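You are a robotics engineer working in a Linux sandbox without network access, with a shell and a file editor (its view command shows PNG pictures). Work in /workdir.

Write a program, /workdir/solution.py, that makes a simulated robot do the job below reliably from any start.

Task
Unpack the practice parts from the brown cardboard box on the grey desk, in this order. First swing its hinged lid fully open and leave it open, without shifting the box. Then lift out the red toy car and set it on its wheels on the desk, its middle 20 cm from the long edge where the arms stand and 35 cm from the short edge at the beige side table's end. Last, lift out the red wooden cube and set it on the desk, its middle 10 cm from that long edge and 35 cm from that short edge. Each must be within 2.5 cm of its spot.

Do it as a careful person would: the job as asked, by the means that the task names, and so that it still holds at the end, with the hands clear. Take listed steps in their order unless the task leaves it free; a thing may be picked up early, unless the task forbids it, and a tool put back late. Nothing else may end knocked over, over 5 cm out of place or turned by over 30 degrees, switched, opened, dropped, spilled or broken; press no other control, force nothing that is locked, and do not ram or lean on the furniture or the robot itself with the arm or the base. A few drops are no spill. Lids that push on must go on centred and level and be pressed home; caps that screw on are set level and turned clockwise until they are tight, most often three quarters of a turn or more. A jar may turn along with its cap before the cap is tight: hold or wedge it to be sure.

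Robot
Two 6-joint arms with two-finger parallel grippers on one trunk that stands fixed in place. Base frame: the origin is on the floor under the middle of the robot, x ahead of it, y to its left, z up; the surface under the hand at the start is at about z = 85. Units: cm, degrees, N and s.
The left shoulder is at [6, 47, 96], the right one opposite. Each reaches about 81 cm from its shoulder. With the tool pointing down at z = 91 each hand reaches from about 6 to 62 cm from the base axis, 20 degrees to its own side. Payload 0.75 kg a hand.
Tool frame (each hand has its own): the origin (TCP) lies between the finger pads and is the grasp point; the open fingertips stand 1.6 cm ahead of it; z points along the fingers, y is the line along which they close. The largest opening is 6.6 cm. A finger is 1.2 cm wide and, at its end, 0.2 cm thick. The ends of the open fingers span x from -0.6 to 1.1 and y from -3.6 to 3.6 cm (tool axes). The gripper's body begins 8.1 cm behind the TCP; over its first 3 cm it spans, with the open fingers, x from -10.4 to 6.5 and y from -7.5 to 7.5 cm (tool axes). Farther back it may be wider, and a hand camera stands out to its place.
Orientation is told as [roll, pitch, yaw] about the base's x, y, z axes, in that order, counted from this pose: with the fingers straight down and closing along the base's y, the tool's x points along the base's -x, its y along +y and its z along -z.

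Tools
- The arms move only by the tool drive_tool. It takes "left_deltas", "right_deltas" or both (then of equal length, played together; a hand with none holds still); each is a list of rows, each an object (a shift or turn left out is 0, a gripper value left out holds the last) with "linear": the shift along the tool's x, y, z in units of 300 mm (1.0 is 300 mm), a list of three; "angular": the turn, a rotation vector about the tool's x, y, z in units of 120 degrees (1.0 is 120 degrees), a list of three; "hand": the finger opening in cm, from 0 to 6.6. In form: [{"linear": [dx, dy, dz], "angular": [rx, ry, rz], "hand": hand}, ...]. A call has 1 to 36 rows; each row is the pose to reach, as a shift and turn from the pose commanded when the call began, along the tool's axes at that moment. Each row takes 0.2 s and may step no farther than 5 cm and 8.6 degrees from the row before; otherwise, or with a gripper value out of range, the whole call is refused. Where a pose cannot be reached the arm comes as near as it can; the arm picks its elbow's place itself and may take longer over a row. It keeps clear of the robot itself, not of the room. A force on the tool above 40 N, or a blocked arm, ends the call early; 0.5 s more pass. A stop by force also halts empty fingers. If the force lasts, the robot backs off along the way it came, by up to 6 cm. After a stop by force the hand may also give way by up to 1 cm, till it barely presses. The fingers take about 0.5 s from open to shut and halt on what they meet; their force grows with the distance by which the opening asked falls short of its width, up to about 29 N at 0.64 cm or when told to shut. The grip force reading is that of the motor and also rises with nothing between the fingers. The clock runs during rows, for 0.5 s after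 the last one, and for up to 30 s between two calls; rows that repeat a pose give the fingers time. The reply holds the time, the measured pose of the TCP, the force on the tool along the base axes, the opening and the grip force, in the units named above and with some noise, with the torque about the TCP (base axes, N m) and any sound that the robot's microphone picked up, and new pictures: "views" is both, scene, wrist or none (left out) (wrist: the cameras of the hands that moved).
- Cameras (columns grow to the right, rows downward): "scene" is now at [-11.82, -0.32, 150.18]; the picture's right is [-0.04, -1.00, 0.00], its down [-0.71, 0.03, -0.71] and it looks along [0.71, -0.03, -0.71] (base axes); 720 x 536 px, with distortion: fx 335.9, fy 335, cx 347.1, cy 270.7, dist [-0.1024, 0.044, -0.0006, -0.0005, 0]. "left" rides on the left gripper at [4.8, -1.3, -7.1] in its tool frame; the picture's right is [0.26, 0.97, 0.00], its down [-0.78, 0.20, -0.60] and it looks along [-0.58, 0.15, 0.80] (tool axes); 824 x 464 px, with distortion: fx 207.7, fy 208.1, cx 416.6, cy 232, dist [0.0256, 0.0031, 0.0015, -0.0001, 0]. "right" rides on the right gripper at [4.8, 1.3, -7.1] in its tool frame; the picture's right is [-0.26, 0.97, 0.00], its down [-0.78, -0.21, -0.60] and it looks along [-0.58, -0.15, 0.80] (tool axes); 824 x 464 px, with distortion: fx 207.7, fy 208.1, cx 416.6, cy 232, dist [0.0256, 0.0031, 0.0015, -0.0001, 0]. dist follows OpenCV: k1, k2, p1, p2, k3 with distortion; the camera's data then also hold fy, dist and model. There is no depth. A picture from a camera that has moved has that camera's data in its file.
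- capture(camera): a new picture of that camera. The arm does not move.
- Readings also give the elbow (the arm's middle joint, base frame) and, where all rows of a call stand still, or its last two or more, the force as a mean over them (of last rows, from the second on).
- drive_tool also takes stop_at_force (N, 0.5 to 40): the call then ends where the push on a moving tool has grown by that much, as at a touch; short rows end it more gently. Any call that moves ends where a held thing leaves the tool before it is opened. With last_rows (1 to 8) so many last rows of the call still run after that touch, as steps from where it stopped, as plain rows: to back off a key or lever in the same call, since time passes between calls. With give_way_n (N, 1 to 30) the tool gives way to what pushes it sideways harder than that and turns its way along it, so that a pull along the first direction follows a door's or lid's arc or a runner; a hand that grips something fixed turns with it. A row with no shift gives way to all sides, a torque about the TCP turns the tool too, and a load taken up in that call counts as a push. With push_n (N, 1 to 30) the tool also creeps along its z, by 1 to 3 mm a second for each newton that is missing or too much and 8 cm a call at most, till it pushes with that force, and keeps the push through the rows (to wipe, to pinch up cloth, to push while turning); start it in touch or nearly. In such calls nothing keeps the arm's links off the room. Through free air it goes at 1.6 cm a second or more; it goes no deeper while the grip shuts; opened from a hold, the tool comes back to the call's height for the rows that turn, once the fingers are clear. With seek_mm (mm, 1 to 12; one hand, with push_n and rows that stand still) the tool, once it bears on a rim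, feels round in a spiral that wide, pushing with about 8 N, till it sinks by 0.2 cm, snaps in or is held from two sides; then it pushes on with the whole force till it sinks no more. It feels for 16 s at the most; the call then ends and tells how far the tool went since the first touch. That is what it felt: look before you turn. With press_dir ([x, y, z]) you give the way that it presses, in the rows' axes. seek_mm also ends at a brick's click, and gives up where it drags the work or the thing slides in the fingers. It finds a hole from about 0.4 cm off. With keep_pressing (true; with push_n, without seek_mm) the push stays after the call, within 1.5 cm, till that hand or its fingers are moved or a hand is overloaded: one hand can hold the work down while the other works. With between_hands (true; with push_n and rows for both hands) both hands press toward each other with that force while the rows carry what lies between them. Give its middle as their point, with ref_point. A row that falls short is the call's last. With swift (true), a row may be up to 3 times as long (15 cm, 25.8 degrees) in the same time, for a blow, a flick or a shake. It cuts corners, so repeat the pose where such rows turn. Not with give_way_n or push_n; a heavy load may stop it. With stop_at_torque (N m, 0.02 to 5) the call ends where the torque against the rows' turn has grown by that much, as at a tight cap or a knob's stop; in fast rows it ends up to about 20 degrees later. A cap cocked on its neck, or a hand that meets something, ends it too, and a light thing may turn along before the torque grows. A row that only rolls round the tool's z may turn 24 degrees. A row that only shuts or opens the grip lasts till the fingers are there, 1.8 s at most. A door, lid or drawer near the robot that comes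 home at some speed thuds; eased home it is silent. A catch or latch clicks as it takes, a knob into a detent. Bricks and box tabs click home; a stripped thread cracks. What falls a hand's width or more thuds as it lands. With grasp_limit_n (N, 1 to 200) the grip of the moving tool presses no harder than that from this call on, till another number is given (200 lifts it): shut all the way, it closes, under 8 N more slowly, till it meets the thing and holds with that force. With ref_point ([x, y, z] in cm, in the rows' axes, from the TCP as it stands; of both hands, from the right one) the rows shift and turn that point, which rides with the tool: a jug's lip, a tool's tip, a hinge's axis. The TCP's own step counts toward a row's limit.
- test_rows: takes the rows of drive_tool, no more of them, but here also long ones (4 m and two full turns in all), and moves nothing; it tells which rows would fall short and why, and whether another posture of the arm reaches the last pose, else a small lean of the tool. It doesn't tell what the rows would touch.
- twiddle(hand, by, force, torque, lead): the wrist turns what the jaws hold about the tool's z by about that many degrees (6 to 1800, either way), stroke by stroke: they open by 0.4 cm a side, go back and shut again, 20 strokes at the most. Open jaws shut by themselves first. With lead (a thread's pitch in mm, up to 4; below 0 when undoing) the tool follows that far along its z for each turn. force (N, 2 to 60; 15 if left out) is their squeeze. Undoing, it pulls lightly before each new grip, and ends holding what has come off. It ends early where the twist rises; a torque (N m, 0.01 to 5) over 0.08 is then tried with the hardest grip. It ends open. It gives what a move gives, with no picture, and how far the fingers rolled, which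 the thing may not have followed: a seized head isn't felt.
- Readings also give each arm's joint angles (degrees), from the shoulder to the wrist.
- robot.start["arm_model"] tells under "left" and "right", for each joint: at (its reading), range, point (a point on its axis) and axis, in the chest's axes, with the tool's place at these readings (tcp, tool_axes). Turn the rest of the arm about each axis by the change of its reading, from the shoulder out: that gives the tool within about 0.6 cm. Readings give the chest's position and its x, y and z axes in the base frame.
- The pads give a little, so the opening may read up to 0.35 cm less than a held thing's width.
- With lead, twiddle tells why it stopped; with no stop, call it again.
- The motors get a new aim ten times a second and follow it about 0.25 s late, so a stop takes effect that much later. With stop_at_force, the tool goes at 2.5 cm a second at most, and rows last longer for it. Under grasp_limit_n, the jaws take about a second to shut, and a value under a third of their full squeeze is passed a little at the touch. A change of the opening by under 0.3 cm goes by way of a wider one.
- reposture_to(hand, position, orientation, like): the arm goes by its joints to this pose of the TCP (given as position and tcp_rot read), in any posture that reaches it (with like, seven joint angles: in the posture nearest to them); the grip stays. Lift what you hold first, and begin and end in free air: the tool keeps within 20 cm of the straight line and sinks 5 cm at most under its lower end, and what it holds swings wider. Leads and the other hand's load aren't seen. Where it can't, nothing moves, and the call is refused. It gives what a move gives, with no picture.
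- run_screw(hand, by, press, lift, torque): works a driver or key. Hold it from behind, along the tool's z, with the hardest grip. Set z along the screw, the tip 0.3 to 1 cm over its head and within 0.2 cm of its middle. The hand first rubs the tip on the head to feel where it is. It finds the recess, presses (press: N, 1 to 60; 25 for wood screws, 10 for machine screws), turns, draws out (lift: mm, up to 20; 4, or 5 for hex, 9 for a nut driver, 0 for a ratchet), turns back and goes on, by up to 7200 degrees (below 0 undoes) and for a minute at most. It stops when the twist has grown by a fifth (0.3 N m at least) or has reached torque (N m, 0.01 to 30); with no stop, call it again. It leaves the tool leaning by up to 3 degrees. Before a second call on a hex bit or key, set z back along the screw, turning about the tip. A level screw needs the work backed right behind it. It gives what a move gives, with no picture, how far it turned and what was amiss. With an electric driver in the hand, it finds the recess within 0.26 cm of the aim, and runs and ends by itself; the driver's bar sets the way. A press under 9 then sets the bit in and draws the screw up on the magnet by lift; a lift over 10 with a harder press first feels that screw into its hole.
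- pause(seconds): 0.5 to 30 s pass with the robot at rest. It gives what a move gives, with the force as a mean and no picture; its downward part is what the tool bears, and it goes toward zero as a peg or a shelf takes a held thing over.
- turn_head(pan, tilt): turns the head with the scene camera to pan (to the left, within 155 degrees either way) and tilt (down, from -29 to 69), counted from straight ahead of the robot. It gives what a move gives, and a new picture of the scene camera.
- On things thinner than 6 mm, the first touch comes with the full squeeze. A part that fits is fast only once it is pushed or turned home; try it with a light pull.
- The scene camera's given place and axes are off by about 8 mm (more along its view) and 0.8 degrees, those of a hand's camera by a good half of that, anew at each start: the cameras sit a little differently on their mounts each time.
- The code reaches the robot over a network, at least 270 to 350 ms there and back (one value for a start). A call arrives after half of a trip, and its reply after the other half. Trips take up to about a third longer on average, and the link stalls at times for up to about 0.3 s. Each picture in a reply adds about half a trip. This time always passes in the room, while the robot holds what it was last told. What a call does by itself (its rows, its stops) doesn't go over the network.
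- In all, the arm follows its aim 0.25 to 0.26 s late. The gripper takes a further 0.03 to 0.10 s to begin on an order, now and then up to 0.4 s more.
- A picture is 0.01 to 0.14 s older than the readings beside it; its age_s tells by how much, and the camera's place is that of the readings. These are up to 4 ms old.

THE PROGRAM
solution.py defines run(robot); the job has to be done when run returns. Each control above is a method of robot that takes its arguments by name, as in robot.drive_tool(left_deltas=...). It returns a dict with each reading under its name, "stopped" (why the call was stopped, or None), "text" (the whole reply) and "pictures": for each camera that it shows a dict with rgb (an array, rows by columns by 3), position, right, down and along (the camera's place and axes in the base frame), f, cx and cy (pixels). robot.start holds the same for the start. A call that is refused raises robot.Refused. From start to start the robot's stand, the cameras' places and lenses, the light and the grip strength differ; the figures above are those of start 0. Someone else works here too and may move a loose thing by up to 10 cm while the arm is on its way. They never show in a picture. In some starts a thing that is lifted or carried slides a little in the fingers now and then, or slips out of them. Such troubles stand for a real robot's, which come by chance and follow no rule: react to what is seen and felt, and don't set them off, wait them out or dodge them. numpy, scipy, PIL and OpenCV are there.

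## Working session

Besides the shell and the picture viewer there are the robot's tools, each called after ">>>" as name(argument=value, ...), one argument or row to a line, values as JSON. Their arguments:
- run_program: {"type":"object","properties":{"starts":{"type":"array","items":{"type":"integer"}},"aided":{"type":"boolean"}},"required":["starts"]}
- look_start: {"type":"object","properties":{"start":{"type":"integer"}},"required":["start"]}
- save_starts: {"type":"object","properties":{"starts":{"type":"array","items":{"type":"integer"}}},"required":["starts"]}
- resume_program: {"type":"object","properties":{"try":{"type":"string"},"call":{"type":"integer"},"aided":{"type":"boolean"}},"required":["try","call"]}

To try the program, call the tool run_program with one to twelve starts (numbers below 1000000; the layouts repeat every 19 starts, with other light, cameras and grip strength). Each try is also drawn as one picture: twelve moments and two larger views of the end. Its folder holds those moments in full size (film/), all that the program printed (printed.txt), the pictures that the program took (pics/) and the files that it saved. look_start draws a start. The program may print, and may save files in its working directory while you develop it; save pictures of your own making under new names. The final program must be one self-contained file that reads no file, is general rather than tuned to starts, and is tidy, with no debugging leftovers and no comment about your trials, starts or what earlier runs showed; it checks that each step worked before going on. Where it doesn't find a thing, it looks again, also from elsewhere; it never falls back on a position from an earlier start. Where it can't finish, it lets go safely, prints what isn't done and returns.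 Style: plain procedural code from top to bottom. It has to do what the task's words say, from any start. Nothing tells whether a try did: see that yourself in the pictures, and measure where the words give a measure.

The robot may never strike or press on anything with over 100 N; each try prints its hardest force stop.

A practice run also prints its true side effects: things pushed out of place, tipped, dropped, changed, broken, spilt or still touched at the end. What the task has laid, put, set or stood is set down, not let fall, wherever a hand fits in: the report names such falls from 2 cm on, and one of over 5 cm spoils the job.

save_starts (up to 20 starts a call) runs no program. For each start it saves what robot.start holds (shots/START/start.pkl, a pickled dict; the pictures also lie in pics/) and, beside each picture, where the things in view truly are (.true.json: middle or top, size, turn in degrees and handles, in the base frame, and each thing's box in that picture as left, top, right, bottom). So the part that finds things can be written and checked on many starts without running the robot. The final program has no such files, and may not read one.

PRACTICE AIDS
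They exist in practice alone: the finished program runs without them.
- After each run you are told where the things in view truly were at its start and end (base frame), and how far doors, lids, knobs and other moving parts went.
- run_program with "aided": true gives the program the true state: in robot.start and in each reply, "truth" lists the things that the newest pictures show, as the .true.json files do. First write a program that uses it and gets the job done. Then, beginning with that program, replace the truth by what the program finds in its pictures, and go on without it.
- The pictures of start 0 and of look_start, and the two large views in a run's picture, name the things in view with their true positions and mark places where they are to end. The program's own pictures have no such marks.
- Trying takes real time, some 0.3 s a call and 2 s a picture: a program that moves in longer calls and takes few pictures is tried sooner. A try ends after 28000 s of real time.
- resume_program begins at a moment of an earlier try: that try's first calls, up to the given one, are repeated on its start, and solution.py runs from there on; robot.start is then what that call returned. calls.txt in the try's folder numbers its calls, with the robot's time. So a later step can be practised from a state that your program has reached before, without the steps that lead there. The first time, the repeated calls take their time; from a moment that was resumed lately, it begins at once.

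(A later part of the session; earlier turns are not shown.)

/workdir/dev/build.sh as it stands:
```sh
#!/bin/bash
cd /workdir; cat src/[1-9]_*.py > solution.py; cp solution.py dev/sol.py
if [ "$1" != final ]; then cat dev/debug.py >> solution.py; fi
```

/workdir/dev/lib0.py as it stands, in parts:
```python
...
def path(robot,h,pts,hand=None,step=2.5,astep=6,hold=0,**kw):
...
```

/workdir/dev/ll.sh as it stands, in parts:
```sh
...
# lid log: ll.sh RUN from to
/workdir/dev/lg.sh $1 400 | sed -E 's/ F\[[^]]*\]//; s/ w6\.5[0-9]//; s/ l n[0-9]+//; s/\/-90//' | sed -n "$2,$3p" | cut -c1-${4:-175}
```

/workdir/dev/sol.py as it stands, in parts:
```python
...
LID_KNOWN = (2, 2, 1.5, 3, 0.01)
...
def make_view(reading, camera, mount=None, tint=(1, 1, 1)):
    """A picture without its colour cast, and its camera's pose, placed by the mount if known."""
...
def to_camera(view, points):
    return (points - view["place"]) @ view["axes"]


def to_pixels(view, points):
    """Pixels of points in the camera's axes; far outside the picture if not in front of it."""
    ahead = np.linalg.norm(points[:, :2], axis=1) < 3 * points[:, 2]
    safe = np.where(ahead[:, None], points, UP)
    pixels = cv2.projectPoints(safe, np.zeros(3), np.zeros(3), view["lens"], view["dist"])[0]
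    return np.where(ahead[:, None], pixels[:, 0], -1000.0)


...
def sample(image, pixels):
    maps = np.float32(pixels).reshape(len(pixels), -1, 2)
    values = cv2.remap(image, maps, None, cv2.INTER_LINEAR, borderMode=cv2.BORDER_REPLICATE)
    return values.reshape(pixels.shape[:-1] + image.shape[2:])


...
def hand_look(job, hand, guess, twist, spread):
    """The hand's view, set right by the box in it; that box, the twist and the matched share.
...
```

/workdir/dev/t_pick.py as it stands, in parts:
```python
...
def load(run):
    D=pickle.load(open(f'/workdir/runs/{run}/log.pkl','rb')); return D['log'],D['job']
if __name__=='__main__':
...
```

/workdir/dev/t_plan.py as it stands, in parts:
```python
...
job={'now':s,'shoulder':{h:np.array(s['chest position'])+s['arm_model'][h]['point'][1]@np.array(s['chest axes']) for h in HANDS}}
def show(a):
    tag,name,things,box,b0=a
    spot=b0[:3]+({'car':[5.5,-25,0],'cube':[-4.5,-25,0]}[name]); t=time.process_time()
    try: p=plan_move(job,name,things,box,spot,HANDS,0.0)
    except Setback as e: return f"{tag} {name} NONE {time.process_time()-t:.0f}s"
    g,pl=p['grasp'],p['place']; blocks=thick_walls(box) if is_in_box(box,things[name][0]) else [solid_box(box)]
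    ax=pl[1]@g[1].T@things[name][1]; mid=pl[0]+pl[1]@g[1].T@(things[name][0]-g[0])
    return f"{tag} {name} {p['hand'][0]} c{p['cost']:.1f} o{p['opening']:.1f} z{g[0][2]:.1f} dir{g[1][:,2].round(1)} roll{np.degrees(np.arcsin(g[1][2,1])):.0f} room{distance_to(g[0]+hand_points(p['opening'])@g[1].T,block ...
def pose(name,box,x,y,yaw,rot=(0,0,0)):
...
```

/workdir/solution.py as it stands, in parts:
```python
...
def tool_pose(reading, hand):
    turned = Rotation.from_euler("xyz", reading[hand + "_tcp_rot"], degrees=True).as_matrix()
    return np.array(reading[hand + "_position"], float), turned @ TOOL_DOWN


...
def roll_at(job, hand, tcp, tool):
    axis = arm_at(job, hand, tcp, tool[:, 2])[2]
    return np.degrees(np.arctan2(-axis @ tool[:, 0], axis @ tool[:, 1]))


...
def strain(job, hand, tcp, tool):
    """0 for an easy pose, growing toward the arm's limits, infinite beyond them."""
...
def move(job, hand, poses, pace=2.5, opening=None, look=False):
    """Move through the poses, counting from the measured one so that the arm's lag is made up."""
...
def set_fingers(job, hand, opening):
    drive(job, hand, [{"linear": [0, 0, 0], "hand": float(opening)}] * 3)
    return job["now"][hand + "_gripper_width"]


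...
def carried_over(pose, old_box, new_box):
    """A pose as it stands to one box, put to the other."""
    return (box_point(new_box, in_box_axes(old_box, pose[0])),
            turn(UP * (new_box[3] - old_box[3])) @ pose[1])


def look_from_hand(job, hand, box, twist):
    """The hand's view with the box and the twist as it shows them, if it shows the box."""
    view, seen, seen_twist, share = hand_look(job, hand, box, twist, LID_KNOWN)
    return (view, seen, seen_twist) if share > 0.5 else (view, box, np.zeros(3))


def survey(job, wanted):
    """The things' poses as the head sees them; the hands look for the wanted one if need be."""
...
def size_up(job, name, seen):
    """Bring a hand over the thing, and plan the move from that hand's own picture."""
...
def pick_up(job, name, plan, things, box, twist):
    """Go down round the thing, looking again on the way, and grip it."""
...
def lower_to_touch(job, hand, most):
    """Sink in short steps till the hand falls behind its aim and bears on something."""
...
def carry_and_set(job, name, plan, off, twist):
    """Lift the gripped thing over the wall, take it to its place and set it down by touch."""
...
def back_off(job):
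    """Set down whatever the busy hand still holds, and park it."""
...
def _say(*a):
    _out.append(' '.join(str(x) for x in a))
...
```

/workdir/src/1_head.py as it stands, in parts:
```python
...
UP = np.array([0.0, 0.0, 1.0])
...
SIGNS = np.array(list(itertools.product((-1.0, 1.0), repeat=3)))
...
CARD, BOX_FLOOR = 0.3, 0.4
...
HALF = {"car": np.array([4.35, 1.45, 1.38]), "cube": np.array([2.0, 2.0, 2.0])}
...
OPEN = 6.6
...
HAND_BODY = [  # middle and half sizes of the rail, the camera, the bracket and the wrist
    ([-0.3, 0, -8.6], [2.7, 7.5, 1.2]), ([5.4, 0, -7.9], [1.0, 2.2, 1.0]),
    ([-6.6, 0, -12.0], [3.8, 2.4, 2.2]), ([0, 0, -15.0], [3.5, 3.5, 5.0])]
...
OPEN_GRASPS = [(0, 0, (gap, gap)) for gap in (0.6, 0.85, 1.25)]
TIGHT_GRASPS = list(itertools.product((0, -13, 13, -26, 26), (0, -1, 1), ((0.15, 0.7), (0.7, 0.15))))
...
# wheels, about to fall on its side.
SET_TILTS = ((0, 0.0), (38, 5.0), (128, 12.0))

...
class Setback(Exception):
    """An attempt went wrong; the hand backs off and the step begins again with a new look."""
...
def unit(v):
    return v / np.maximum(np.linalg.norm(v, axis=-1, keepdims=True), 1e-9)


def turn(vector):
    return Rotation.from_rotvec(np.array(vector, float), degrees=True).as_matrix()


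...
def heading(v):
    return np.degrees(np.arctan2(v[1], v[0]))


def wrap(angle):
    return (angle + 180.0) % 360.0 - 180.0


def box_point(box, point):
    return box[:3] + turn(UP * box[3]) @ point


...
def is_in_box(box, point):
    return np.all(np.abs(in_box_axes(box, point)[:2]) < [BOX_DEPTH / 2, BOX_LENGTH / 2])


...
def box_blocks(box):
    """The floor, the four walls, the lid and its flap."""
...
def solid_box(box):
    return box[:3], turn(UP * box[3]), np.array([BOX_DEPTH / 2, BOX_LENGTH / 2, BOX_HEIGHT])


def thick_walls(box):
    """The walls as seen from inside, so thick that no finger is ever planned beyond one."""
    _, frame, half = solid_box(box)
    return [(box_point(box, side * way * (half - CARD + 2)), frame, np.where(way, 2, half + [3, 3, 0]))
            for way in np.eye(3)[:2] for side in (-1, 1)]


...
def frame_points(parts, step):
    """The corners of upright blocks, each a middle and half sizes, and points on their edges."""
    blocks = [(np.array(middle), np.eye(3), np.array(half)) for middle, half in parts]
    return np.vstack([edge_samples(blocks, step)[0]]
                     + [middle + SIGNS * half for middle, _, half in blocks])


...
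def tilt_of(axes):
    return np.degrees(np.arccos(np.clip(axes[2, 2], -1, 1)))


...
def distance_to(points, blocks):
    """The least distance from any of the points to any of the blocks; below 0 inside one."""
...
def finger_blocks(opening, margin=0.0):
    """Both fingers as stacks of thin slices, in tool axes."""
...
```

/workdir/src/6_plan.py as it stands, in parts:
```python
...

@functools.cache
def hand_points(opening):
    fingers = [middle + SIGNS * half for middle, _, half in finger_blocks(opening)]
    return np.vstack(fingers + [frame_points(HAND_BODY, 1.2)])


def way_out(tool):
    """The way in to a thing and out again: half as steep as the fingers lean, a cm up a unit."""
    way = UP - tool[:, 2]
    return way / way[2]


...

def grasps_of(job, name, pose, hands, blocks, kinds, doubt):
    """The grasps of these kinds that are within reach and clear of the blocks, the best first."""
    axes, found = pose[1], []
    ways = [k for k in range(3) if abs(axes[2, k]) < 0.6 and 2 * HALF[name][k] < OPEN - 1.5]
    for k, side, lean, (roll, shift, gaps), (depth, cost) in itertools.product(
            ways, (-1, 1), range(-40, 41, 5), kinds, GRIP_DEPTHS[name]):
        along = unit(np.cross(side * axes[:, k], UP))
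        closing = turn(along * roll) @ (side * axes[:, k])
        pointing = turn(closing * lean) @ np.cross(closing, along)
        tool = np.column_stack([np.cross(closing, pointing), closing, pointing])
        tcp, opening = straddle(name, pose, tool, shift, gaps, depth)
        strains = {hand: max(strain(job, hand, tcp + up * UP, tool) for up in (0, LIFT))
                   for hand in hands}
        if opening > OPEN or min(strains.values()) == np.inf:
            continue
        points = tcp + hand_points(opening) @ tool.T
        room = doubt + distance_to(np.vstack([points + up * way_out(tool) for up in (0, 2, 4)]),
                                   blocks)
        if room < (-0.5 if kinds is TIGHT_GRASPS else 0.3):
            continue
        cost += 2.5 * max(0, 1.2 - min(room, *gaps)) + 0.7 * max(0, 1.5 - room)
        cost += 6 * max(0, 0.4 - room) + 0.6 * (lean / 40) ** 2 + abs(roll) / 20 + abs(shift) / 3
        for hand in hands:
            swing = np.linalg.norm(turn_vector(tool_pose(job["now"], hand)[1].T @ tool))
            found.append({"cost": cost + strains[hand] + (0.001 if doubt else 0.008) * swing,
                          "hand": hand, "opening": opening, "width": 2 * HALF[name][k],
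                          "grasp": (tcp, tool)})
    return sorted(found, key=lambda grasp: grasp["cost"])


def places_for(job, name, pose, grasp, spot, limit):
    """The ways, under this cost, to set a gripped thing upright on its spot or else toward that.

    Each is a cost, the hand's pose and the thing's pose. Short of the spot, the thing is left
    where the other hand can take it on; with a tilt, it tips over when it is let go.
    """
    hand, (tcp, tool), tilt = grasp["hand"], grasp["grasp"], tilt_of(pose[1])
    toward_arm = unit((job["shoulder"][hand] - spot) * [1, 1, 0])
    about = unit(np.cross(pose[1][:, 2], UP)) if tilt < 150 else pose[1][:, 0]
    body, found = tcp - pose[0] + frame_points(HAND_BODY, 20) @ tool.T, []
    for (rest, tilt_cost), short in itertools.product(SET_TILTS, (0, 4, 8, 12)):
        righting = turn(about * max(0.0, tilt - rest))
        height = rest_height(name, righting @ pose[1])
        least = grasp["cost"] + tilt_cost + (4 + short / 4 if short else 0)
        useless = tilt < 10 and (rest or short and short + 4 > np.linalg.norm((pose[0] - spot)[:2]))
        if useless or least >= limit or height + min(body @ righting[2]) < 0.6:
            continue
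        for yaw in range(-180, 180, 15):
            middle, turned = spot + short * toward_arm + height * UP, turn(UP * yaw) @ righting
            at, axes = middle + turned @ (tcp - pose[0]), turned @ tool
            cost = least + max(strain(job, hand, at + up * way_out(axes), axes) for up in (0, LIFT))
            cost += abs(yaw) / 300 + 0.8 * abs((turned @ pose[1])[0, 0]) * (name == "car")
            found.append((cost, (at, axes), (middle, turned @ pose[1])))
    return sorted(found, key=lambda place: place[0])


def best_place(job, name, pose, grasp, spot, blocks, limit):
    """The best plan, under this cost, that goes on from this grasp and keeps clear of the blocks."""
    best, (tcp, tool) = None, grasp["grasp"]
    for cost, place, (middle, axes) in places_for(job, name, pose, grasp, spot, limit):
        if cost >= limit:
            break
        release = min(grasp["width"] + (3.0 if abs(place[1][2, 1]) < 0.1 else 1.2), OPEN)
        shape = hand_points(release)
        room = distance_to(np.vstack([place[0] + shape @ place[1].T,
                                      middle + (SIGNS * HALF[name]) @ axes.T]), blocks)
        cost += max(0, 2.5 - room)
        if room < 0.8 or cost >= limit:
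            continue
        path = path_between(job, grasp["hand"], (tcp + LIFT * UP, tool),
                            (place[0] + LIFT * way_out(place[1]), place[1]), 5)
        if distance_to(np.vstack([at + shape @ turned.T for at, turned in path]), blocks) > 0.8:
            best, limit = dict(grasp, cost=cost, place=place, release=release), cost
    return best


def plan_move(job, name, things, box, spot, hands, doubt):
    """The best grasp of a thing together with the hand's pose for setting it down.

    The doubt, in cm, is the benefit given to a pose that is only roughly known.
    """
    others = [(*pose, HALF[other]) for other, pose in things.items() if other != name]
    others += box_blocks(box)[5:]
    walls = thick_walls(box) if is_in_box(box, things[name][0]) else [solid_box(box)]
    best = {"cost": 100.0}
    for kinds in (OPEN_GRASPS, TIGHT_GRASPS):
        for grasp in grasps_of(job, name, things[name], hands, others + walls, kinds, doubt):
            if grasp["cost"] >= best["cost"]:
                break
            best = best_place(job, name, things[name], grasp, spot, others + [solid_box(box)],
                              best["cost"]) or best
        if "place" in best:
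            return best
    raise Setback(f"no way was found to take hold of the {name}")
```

```bash
cd /workdir && python3 - <<'E'
p='src/1_head.py'; s=open(p).read()
s=s.replace('''    return [(box_point(box, side * way * (half - CARD + 2)), frame, np.where(way, 2, half + [3, 3, 0]))
            for way in np.eye(3)[:2] for side in (-1, 1)]''','''    return [(box_point(box, side * way * (half - CARD + 1.1)), frame,
             np.where(way, 1.1, half + [2, 2, 0])) for way in np.eye(3)[:2] for side in (-1, 1)]''')
open(p,'w').write(s)
p='src/6_plan.py'; s=open(p).read()
s=s.replace('else 0.3):','else 0.1):').replace('''        if "place" in best:
            return best
    raise Setback(f"no way was found to take hold of the {name}")''','''        if best["cost"] < 7:
            break
    if "place" not in best:
        raise Setback(f"no way was found to take hold of the {name}")
    return best''')
open(p,'w').write(s)
E
bash dev/build.sh; cd dev; OMP_NUM_THREADS=1 python3 t_plan.py 0 2 | awk 'NR<12 || (NR>27 && NR<39)'
```

```text
(0, -6, -90, 0) car r c6.2 o4.0 z87.3 dir[-0.  0.6 -0.8] roll0 room0.29 | [0. 0.] tilt0 2s
(1.5, -6, -90, 0) car r c6.3 o3.9 z88.1 dir[ 0.2 0.5 -0.8] roll-13 room0.44 | [0. 0.] tilt0 4s
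(-2.2, -6, -90, 0) car r c12.4 o3.9 z88.1 dir[-0.2 0.6 -0.8] roll13 room-0.20 | [0. 0.] tilt0 6s
(3.05, -6, -90, 0) car r c11.0 o4.2 z88.5 dir[ 0.4 0.5 -0.8] roll-26 room-0.13 | [0. 0.] tilt0 3s
(-3.05, -6, -90, 0) car l c13.9 o4.2 z88.5 dir[-0.4 -0.4 -0.8] roll-26 room-0.10 | [0. 0.] tilt0 3s
(1, -6, -60, 0) car r c6.8 o4.2 z88.3 dir[ 0.2 0.5 -0.8] roll26 room0.43 | [0. 0.] tilt0 3s
(0, -6, -10, 0) car r c6.7 o4.2 z88.5 dir[ 0.3 0.4 -0.9] roll26 room1.08 | [0. 0.] tilt0 13s
(0, -10.1, -90, 0) car r c4.2 o4.0 z87.7 dir[-0.  0.5 -0.9] roll0 room0.45 | [0. 0.] tilt0 1s
(0, -6, -90, 90) car l c9.4 o3.8 z87.9 dir[-0. -0.1 -1. ] roll0 room0.71 | [0. 0.] tilt38 3s
(0, -6, -90, 115) car r c16.6 o3.0 z88.6 dir[ 0.4 0.4 -0.8] roll-25 room-0.33 | [0. 0.] tilt38 8s
(0, -6, -90, 180) car l c16.6 o4.0 z87.5 dir[-0. -0.1 -1. ] roll-0 room0.73 | [0. 0.] tilt128 3s
(0, -6, -90, 0) car r c3.5 o4.0 z87.7 dir[-0.  0.4 -0.9] roll0 room0.50 | [0. 0.] tilt0 1s
(1.5, -6, -90, 0) car r c4.9 o3.9 z88.1 dir[ 0.2 0.3 -0.9] roll-13 room0.60 | [0. 0.] tilt0 2s
(-2.2, -6, -90, 0) car r c8.7 o3.9 z88.1 dir[-0.2 0.3 -0.9] roll13 room0.02 | [ 0. -0.] tilt0 3s
(3.05, -6, -90, 0) car r c9.3 o4.2 z88.4 dir[ 0.4 0.2 -0.9] roll-26 room-0.04 | [0. 0.] tilt0 3s
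(-3.05, -6, -90, 0) car r c10.3 o4.2 z88.5 dir[-0.4 0.5 -0.8] roll26 room-0.13 | [0. 0.] tilt0 3s
(1, -6, -60, 0) car r c4.8 o3.9 z87.9 dir[ 0.1 0.3 -0.9] roll13 room0.47 | [0. 0.] tilt0 3s
(0, -6, -10, 0) car r c6.8 o4.0 z87.7 dir[ 0.5 -0.1 -0.9] roll0 room0.25 | [0. 0.] tilt0 2s
(0, -10.1, -90, 0) car r c3.0 o4.0 z87.6 dir[-0.  0.3 -1. ] roll0 room0.60 | [0. 0.] tilt0 0s
(0, -6, -90, 90) car r c8.3 o3.3 z88.1 dir[-0.  0.4 -0.9] roll0 room0.64 | [0. 0.] tilt38 3s
(0, -6, -90, 115) car r c15.0 o3.0 z88.5 dir[ 0.4 0.2 -0.9] roll-25 room-0.24 | [0. 0.] tilt38 4s
(0, -6, -90, 180) car r c17.4 o3.7 z87.6 dir[-0.  0.3 -1. ] roll0 room0.50 | [0. 0.] tilt128 3s
```

```bash
cd /workdir && python3 - <<'E'
p='src/1_head.py'; s=open(p).read()
s=s.replace('((0, 0.0), (38, 5.0), (128, 12.0))','((0, 0.0), (38, 4.0), (128, 7.0))')
s=s.replace('''    return [(box_point(box, side * way * (half - CARD + 1.1)), frame,
             np.where(way, 1.1, half + [2, 2, 0])) for way in np.eye(3)[:2] for side in (-1, 1)]''','''    return [(box_point(box, side * way * (half - CARD + 2)), frame,
             np.where(way, 2, half + [4, 4, 0])) for way in np.eye(3)[:2] for side in (-1, 1)]''')
open(p,'w').write(s)
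p='src/6_plan.py'; s=open(p).read()
a=s.index('@functools'); b=s.index('def way_out')
s=s[:a]+'''@functools.cache
def hand_points(opening):
    """Points on the fingers and points on the hand's body, in tool axes."""
    fingers = [middle + SIGNS * half for middle, _, half in finger_blocks(opening)]
    return np.vstack(fingers), frame_points(HAND_BODY, 1.2)


'''+s[b:]
s=s.replace('def grasps_of(job, name, pose, hands, blocks, kinds, doubt):','def grasps_of(job, name, pose, hands, obstacles, kinds, doubt):')
s=s.replace('''    """The grasps of these kinds that are within reach and clear of the blocks, the best first."""''','''    """The grasps of these kinds that are within reach and have room, the best first.

    The obstacles are the blocks for the fingers and those for the hand's body.
    """''')
s=s.replace('''        points = tcp + hand_points(opening) @ tool.T
        room = doubt + distance_to(np.vstack([points + up * way_out(tool) for up in (0, 2, 4)]),
                                   blocks)
''','''        way = tcp + np.outer((0, 2, 4), way_out(tool))
        room = doubt + min(distance_to(np.vstack(way[:, None] + points @ tool.T), blocks)
                           for points, blocks in zip(hand_points(opening), obstacles))
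''')
s=s.replace('frame_points(HAND_BODY, 20) @ tool.T','hand_points(OPEN)[1] @ tool.T')
s=s.replace('shape = hand_points(release)','shape = np.vstack(hand_points(release))')
a=s.index('    others = [(*pose'); b=s.index('        if best["cost"] < 7')
s=s[:a]+'''    others = [(*pose, HALF[other]) for other, pose in things.items() if other != name]
    others += box_blocks(box)[5:]
    pose, blocks, best = things[name], others + [solid_box(box)], {"cost": 100.0}
    obstacles = others + thick_walls(box) if is_in_box(box, pose[0]) else blocks, blocks
    for kinds in (OPEN_GRASPS, TIGHT_GRASPS):
        for grasp in grasps_of(job, name, pose, hands, obstacles, kinds, doubt):
            if grasp["cost"] < best["cost"]:
                best = best_place(job, name, pose, grasp, spot, blocks, best["cost"]) or best
'''+s[b:]
open(p,'w').write(s)
E
sed -i "s/hand_points(p\['opening'\])/hand_points(p['opening'])[0]/" dev/t_plan.py
cat > dev/truthpose.py <<'E'

# ---- development: poses from the truth
def _true_box(r):
    t = [t for t in r.get('truth') or [] if t['name'] == 'cardboard mailer box']
    return np.r_[t[0]['centre'][:2], 85, t[0]['yaw'] + 90, 150.] if t else None
def _true_pose(r, name):
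    T = r.get('truth') or []
    t = [t for t in T if t['name'] == {'car': 'toy car', 'cube': 'wooden cube'}[name]]
    if not t: return None
    t = t[0]; c = np.array(t['centre'], float)
    if name == 'cube' or t['tilt'] < 3: return (c - 0.2 * UP * (name == 'car'), turn(UP * t['yaw']))
    W = [w for w in T if w['name'] == 'toy car wheel']
    if not W: return None
    y = unit(np.array(W[0]['axis'], float))
    best = None
    for a in np.arange(0, 360, 1.0):
        z = turn(y * a) @ unit(np.cross(y, [0.3, 0.5, 0.81])); x = np.cross(y, z); R = np.column_stack([x, y, z])
        loc = np.array([(np.array(w['pivot']) - c) @ R for w in W])
        e = np.abs(np.abs(loc[:, 0]) - 2.65).sum() + np.abs(loc[:, 2] + 0.88).sum() + abs(tilt_of(R) - t['tilt']) / 10
        if best is None or e < best[0]: best = (e, R)
    R = best[1]
    if abs(wrap(heading(R[:, 0]) - t['yaw'])) > 90: R = R @ np.diag([-1., -1, 1])
    return (c - 0.2 * R[:, 2], R)
E
cat > dev/scenA.py <<'E'

# ---- scenario: topple the car, right it by the truth
_J = {}
_ft = find_things
def _tp(box, name):
    r = _J['job']['now']; p = _true_pose(r, name); tb = _true_box(r)
    if tb is not None: _J['tb'] = tb
    if p is not None: _J[name] = p
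    if name not in _J: return None
    p = carried_over(_J[name], _J['tb'], box)
    return (p[0], p[1] @ _J.get('fake', np.eye(3))) if name == 'car' else p
def find_things(view, box):
    r = {n: _tp(box, n) for n in HALF}; r = {n: p for n, p in r.items() if p}
    _say('TRUE', {n: (p[0], round(tilt_of(p[1]))) for n, p in r.items()})
    return r
def look_at_thing(job, hand, name, things, box, twist):
    view, box, twist = look_from_hand(job, hand, box, twist)
    return _tp(box, name), box, twist
def _one(job):
    things = survey(job, 'car')
    plan, things, box, twist = size_up(job, 'car', things)
    return plan, pick_up(job, 'car', plan, things, box, twist)
def _spill(job, roll, up):
    plan, (off, twist) = _one(job); hand = plan['hand']; tcp, tool = tool_pose(job['now'], hand)
    ax = _J['car'][1]; about = ax[:, 0] if tilt_of(ax) < 10 else -unit(np.cross(ax[:, 2], UP))
    at = np.r_[job['spots']['car'][:2] - [4, 4], 85 + up]
    opts = [turn(UP * y) @ turn(about * roll) @ tool for y in range(0, 360, 20)]
    t2 = min(opts, key=lambda t: strain(job, hand, at, t) + strain(job, hand, at + 6 * UP, t) + abs(roll_at(job, hand, at, t)) / 100 + t[0, 2] * -1)
    move(job, hand, [(tcp + 8 * UP, tool)], 1.0); move(job, hand, [(at + 8 * UP, t2), (at + 2 * UP, t2)], 2.0)
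    lower_to_touch(job, hand, 8); set_fingers(job, hand, 4.6); job['held'] = None; back_off(job)
def unpack(job):
    _J['job'] = job
    _spill(job, 72, 3)
    _spill(job, 50, 2)
    for _ in range(4):
        try:
            plan, a = _one(job); done = tilt_of(_J['car'][1]) < 10
            carry_and_set(job, 'car', plan, *a)
        except Setback as e: print(e); done = False
        back_off(job)
        if done: break
    survey(job, 'car')
E
cat > dev/scen.sh <<'E'
#!/bin/bash
cd /workdir; bash dev/build.sh; cat dev/truthpose.py dev/$1 >> solution.py
E
bash dev/scen.sh scenA.py; cd dev; OMP_NUM_THREADS=1 python3 t_plan.py 0 1 | awk 'NR<2 || NR==10 || NR==11|| NR==16'
```

```text
(0, -6, -90, 0) car r c5.6 o4.0 z87.7 dir[-0.  0.6 -0.8] roll0 room0.38 | [0. 0.] tilt0 2s
(0, -6, -90, 115) car r c14.4 o3.9 z88.0 dir[-0.  0.6 -0.8] roll1 room0.33 | [0. 0.] tilt115 7s
(0, -6, -90, 180) car l c11.6 o4.0 z87.5 dir[-0. -0.1 -1. ] roll-0 room0.73 | [0. 0.] tilt128 3s
(0, 7, 0) cube l c1.3 o6.4 z88.1 dir[ 0.4 0. -0.9] roll0 room1.45 | [0. 0.] tilt0 1s
```

>>> run_program(
  starts=[20,22],
  aided=true,
)

```text
start 20: the program ran to its end; ended at 235 s after 109 calls; force stops 0; side effects: none; picture: runs/019_start20/film.png
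truly, at the start (base frame, cm): mailer box lid middle [34.4, 10.0, 89.3], turned to -0.0 degrees (shut 0.0, open 150.0); grey desk front strip top [33.5, 20.0, 85.0], turned -90.0 degrees; cardboard mailer box middle [35.5, 10.0, 87.2], turned -90.0 degrees; pendant reset key middle [60.2, 1.6, 89.7], slid to -0.0 (shut 0.0, open 0.2)
truly, at the end (base frame, cm): mailer box lid middle [46.5, 9.8, 93.1], turned to 150.0 degrees (shut 0.0, open 150.0); toy car middle [41.0, -14.2, 86.6], turned -90.0 degrees; grey desk front strip top [33.5, 20.0, 85.0], turned -90.0 degrees; wooden cube middle [36.1, 16.9, 87.4], turned -90.0 degrees; toy car wheel middle [41.0, -16.9, 85.7], turned to -15.0 degrees (shut 0.0, open 360.0); toy car wheel middle [40.9, -11.6, 85.7], turned to -147.3 degrees (shut 0.0, open 360.0); cardboard mailer box middle [36.1, 9.9, 87.2], turned -90.0 degrees; board eraser middle [56.0, 61.5, 86.5], turned -6.0 degrees
truly, parts that move: mailer box lid turns from 0 (shut) to 150 (open) degrees: -0 at the start, -0 to 150 on the way, 150 at the end; pendant reset key slides from 0 (shut) to 2 (open) mm: -0 at the start, -0 to -0 on the way, -0 at the end; toy car wheel turns from 0 (shut) to 360 (open) degrees: 2.7 at the start, -1.4 to 2.7 on the way, -1.1 at the end; pendant teach switch turns from 0 (shut) to 70 (open) degrees: 0 at the start, 0 to 0 on the way, 0 at the end; emergency stop button slides from 0 (shut) to 4 (open) mm: 0 at the start, 0 to 0 on the way, 0 at the end; laptop space bar slides from 0 (shut) to 2 (open) mm: -0 at the start, -0 to -0 on the way, -0 at the end; toy car wheel turns from 0 (shut) to 360 (open) degrees: -1 at the start, -1 to -1 on the way, -1 at the end; toy car wheel turns from 0 (shut) to 360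 (open) degrees: -1.1 at the start, -1.1 to -1.1 on the way, -1.1 at the end
Done: the lid is open, and the car and the cube are on their spots.

start 22: the program ran to its end; ended at 305 s after 143 calls; force stops 0; side effects: none; picture: runs/019_start22/film.png
truly, at the start (base frame, cm): mailer box lid middle [39.4, 15.0, 89.3], turned to -0.0 degrees (shut 0.0, open 150.0); grey desk front strip top [38.5, 25.0, 85.0], turned -90.0 degrees; cardboard mailer box middle [40.5, 15.0, 87.2], turned -90.0 degrees; pendant reset key middle [65.2, 6.6, 89.7], slid to -0.0 (shut 0.0, open 0.2)
truly, at the end (base frame, cm): mailer box lid middle [51.6, 15.0, 93.1], turned to 150.0 degrees (shut 0.0, open 150.0); toy car middle [46.6, -9.1, 86.6], turned -84.0 degrees; grey desk front strip top [38.5, 25.0, 85.0], turned -90.0 degrees; wooden cube middle [41.0, 21.8, 87.4], turned -89.0 degrees; cardboard mailer box middle [41.1, 14.8, 87.2], turned -89.0 degrees; toy car wheel middle [46.8, -11.7, 85.7], turned to 119.0 degrees (shut 0.0, open 360.0); toy car wheel middle [46.3, -6.5, 85.7], turned to 166.5 degrees (shut 0.0, open 360.0)
truly, parts that move: mailer box lid turns from 0 (shut) to 150 (open) degrees: -0 at the start, -0 to 150 on the way, 150 at the end; pendant reset key slides from 0 (shut) to 2 (open) mm: -0 at the start, -0 to -0 on the way, -0 at the end; toy car wheel turns from 0 (shut) to 360 (open) degrees: -0.4 at the start, -3.2 to -0.4 on the way, -3.2 at the end; pendant teach switch turns from 0 (shut) to 70 (open) degrees: 0 at the start, 0 to 0 on the way, 0 at the end; emergency stop button slides from 0 (shut) to 4 (open) mm: 0 at the start, 0 to 0 on the way, 0 at the end; laptop space bar slides from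 0 (shut) to 2 (open) mm: -0 at the start, -0 to -0 on the way, -0 at the end; toy car wheel turns from 0 (shut) to 360 (open) degrees: -4 at the start, -4 to -4 on the way, -4 at the end; toy car wheel turns from 0 (shut) to 360 (open) degrees: -4 at the start, -4 to -4 on the way, -4 at the end
Done: the lid is open, and the car and the cube are on their spots.
```

```bash
cd /workdir && for r in runs/019_start20 runs/019_start22; do echo $r; grep -E '^drive' $r/out.txt | tail -n +22 | sed -E 's/^drive (#[0-9]+).* w([0-9.]+).* car\[([^]]*)\]\/([-0-9.]*)\/([0-9]*).*/\1 w\2 \5/' | grep -v drive | awk '{k=int($3/4) substr($2,1,3); if(k!=p) printf "%s %s t%s; ",$1,$2,$3; p=k}'; echo; done
python3 - <<'E'
import pickle,sys,numpy as np
sys.path.insert(0,'/workdir/dev')
from sol import *
exec(open('/workdir/dev/truthpose.py').read())
from PIL import Image
ims=[]
for run in ('019_start20','019_start22'):
    d=pickle.load(open(f'/workdir/runs/{run}/log.pkl','rb'))
    for i,r in enumerate(d['log']):
        p=_true_pose(r,'car') if r.get('pictures') else None
        if p is None or tilt_of(p[1])<10: continue
        for c in r['pictures']:
            v=make_view(r,c,d['job']['mount'].get(c)); px=to_pixels(v,to_camera(v,p[0][None]))[0]; dist=np.linalg.norm(p[0]-v['place']); h=v['lens'][0,0]*7/dist
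            if c!='scene' and dist<15.5: continue
            im=Image.fromarray(r['pictures'][c]['rgb']).crop((px[0]-h,px[1]-h,px[0]+h,px[1]+h)).resize((250,250),Image.LANCZOS); a=np.array(im); cv2.putText(a,f"{run[-2:]} #{i} {tilt_of(p[1]):.0f}",(3,15),0,0.5,(0,0,255)); ims.append(a)
ims=ims[:15]; ims+=[ims[0]*0]*(-len(ims)%5)
Image.fromarray(np.vstack([np.hstack(ims[k:k+5]) for k in range(0,len(ims),5)])).save('/tmp/m.png')
E
```

```text
runs/019_start20
#21 w6.6 t0; #22 w4.0 t0; #27 w2.82 t0; #29 w2.82 t72; #38 w4.62 t179; #41 w6.6 t179; #42 w5.3 t179; #45 w5.33 t165; #46 w5.27 t113; #47 w2.33 t91; #49 w2.36 t99; #61 w4.59 t113; #64 w6.57 t113; #65 w4.59 t113; #70 w2.23 t113; #71 w2.23 t110; #72 w2.23 t112; #73 w2.23 t36; #83 w3.91 t18; #84 w3.91 t0; #86 w6.6 t0; #87 w5.3 t0; #92 w2.82 t0; #105 w5.92 t0; 
runs/019_start22
#21 w6.59 t0; #22 w4.0 t0; #27 w2.82 t0; #28 w2.82 t4; #29 w2.82 t74; #37 w4.61 t179; #40 w6.59 t179; #41 w5.3 t179; #46 w2.82 t178; #48 w2.82 t137; #49 w2.82 t133; #57 w2.82 t138; #58 w2.82 t142; #59 w2.82 t146; #60 w2.82 t151; #61 w2.82 t155; #62 w2.82 t158; #64 w4.61 t179; #68 w6.59 t179; #70 w5.3 t179; #75 w2.8 t178; #78 w2.8 t127; #79 w2.8 t128; #88 w2.8 t127; #91 w3.97 t124; #92 w4.1 t113; #94 w6.59 t113; #95 w4.61 t113; #100 w2.26 t114; #103 w2.26 t36; #116 w3.94 t17; #117 w3.94 t0; #119 w6.59 t0; #120 w5.3 t0; #125 w2.8 t0; #139 w5.9 t0; 
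```

View /tmp/m.png

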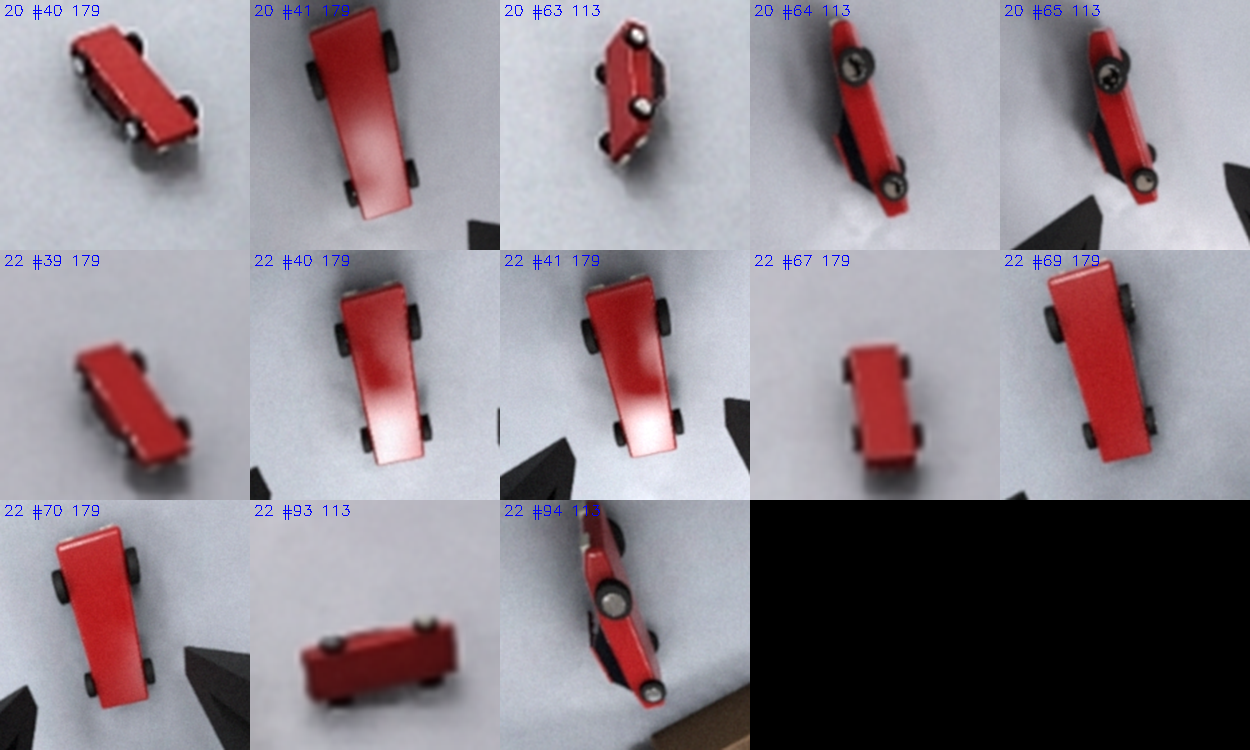

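```bash
cd /workdir && cat > dev/ortho.py <<'E'
import pickle,sys,numpy as np
sys.path.insert(0,'/workdir/dev')
from sol import *
exec(open('/workdir/dev/truthpose.py').read())
from PIL import Image
out=[]
for run,idx,plane in (('019_start20',(65,),'side'),('019_start22',(95,),'side'),('019_start22',(70,),'under'),('019_start22',(120,),'top')):
    d=pickle.load(open(f'/workdir/runs/{run}/log.pkl','rb'))
    for i in idx:
        r=d['log'][i]; c=list(r['pictures'])[0]; job=dict(d['job'],now=r); p=_true_pose(r,'car'); tb=_true_box(r)
        if tb is None: tb=[_true_box(q) for q in d['log'][:i] if _true_box(q) is not None][-1]
        v,box,tw,sh=hand_look(job,c,tb,np.zeros(3),LID_KNOWN); p=carried_over(p,tb,box if sh>.5 else tb)
        loc=(v['place']-p[0])@p[1]
        X,Z=np.meshgrid(np.arange(-5.5,5.5,1/55),np.arange(2.5,-2.5,-1/55))
        P={'side':lambda:np.stack([X,X*0+1.45*np.sign(loc[1]),Z],-1),'under':lambda:np.stack([X,Z,X*0-1],-1),'top':lambda:np.stack([X,Z,X*0+0.3],-1)}[plane]()
        px=to_pixels(v,to_camera(v,p[0]+P.reshape(-1,3)@p[1].T)).reshape(*X.shape,2)
        a=np.uint8(sample(np.float32(r['pictures'][c]['rgb']),px))
        for g in range(-5,6): a[::3,int((g+5.5)*55)]=(0,255,0) if g else (0,0,255)
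        for g in range(-2,3): a[int((2.5-g)*55),::3]=(0,255,0) if g else (0,0,255)
        out.append(a); print(run,i,plane,loc.round(1),round(sh,2))
Image.fromarray(np.vstack([np.hstack(out[:2]),np.hstack(out[2:])])).save('/tmp/m.png')
E
python3 dev/ortho.py
```

```text
019_start20 65 side [  4.2 -15.8  -2.2] 1.0
019_start22 95 side [ 10.4 -11.6  -2.3] 0.92
019_start22 70 under [  2.4   0.8 -14.1] 1.0
019_start22 120 top [ 6.8 -0.8 12.9] 0.92
```

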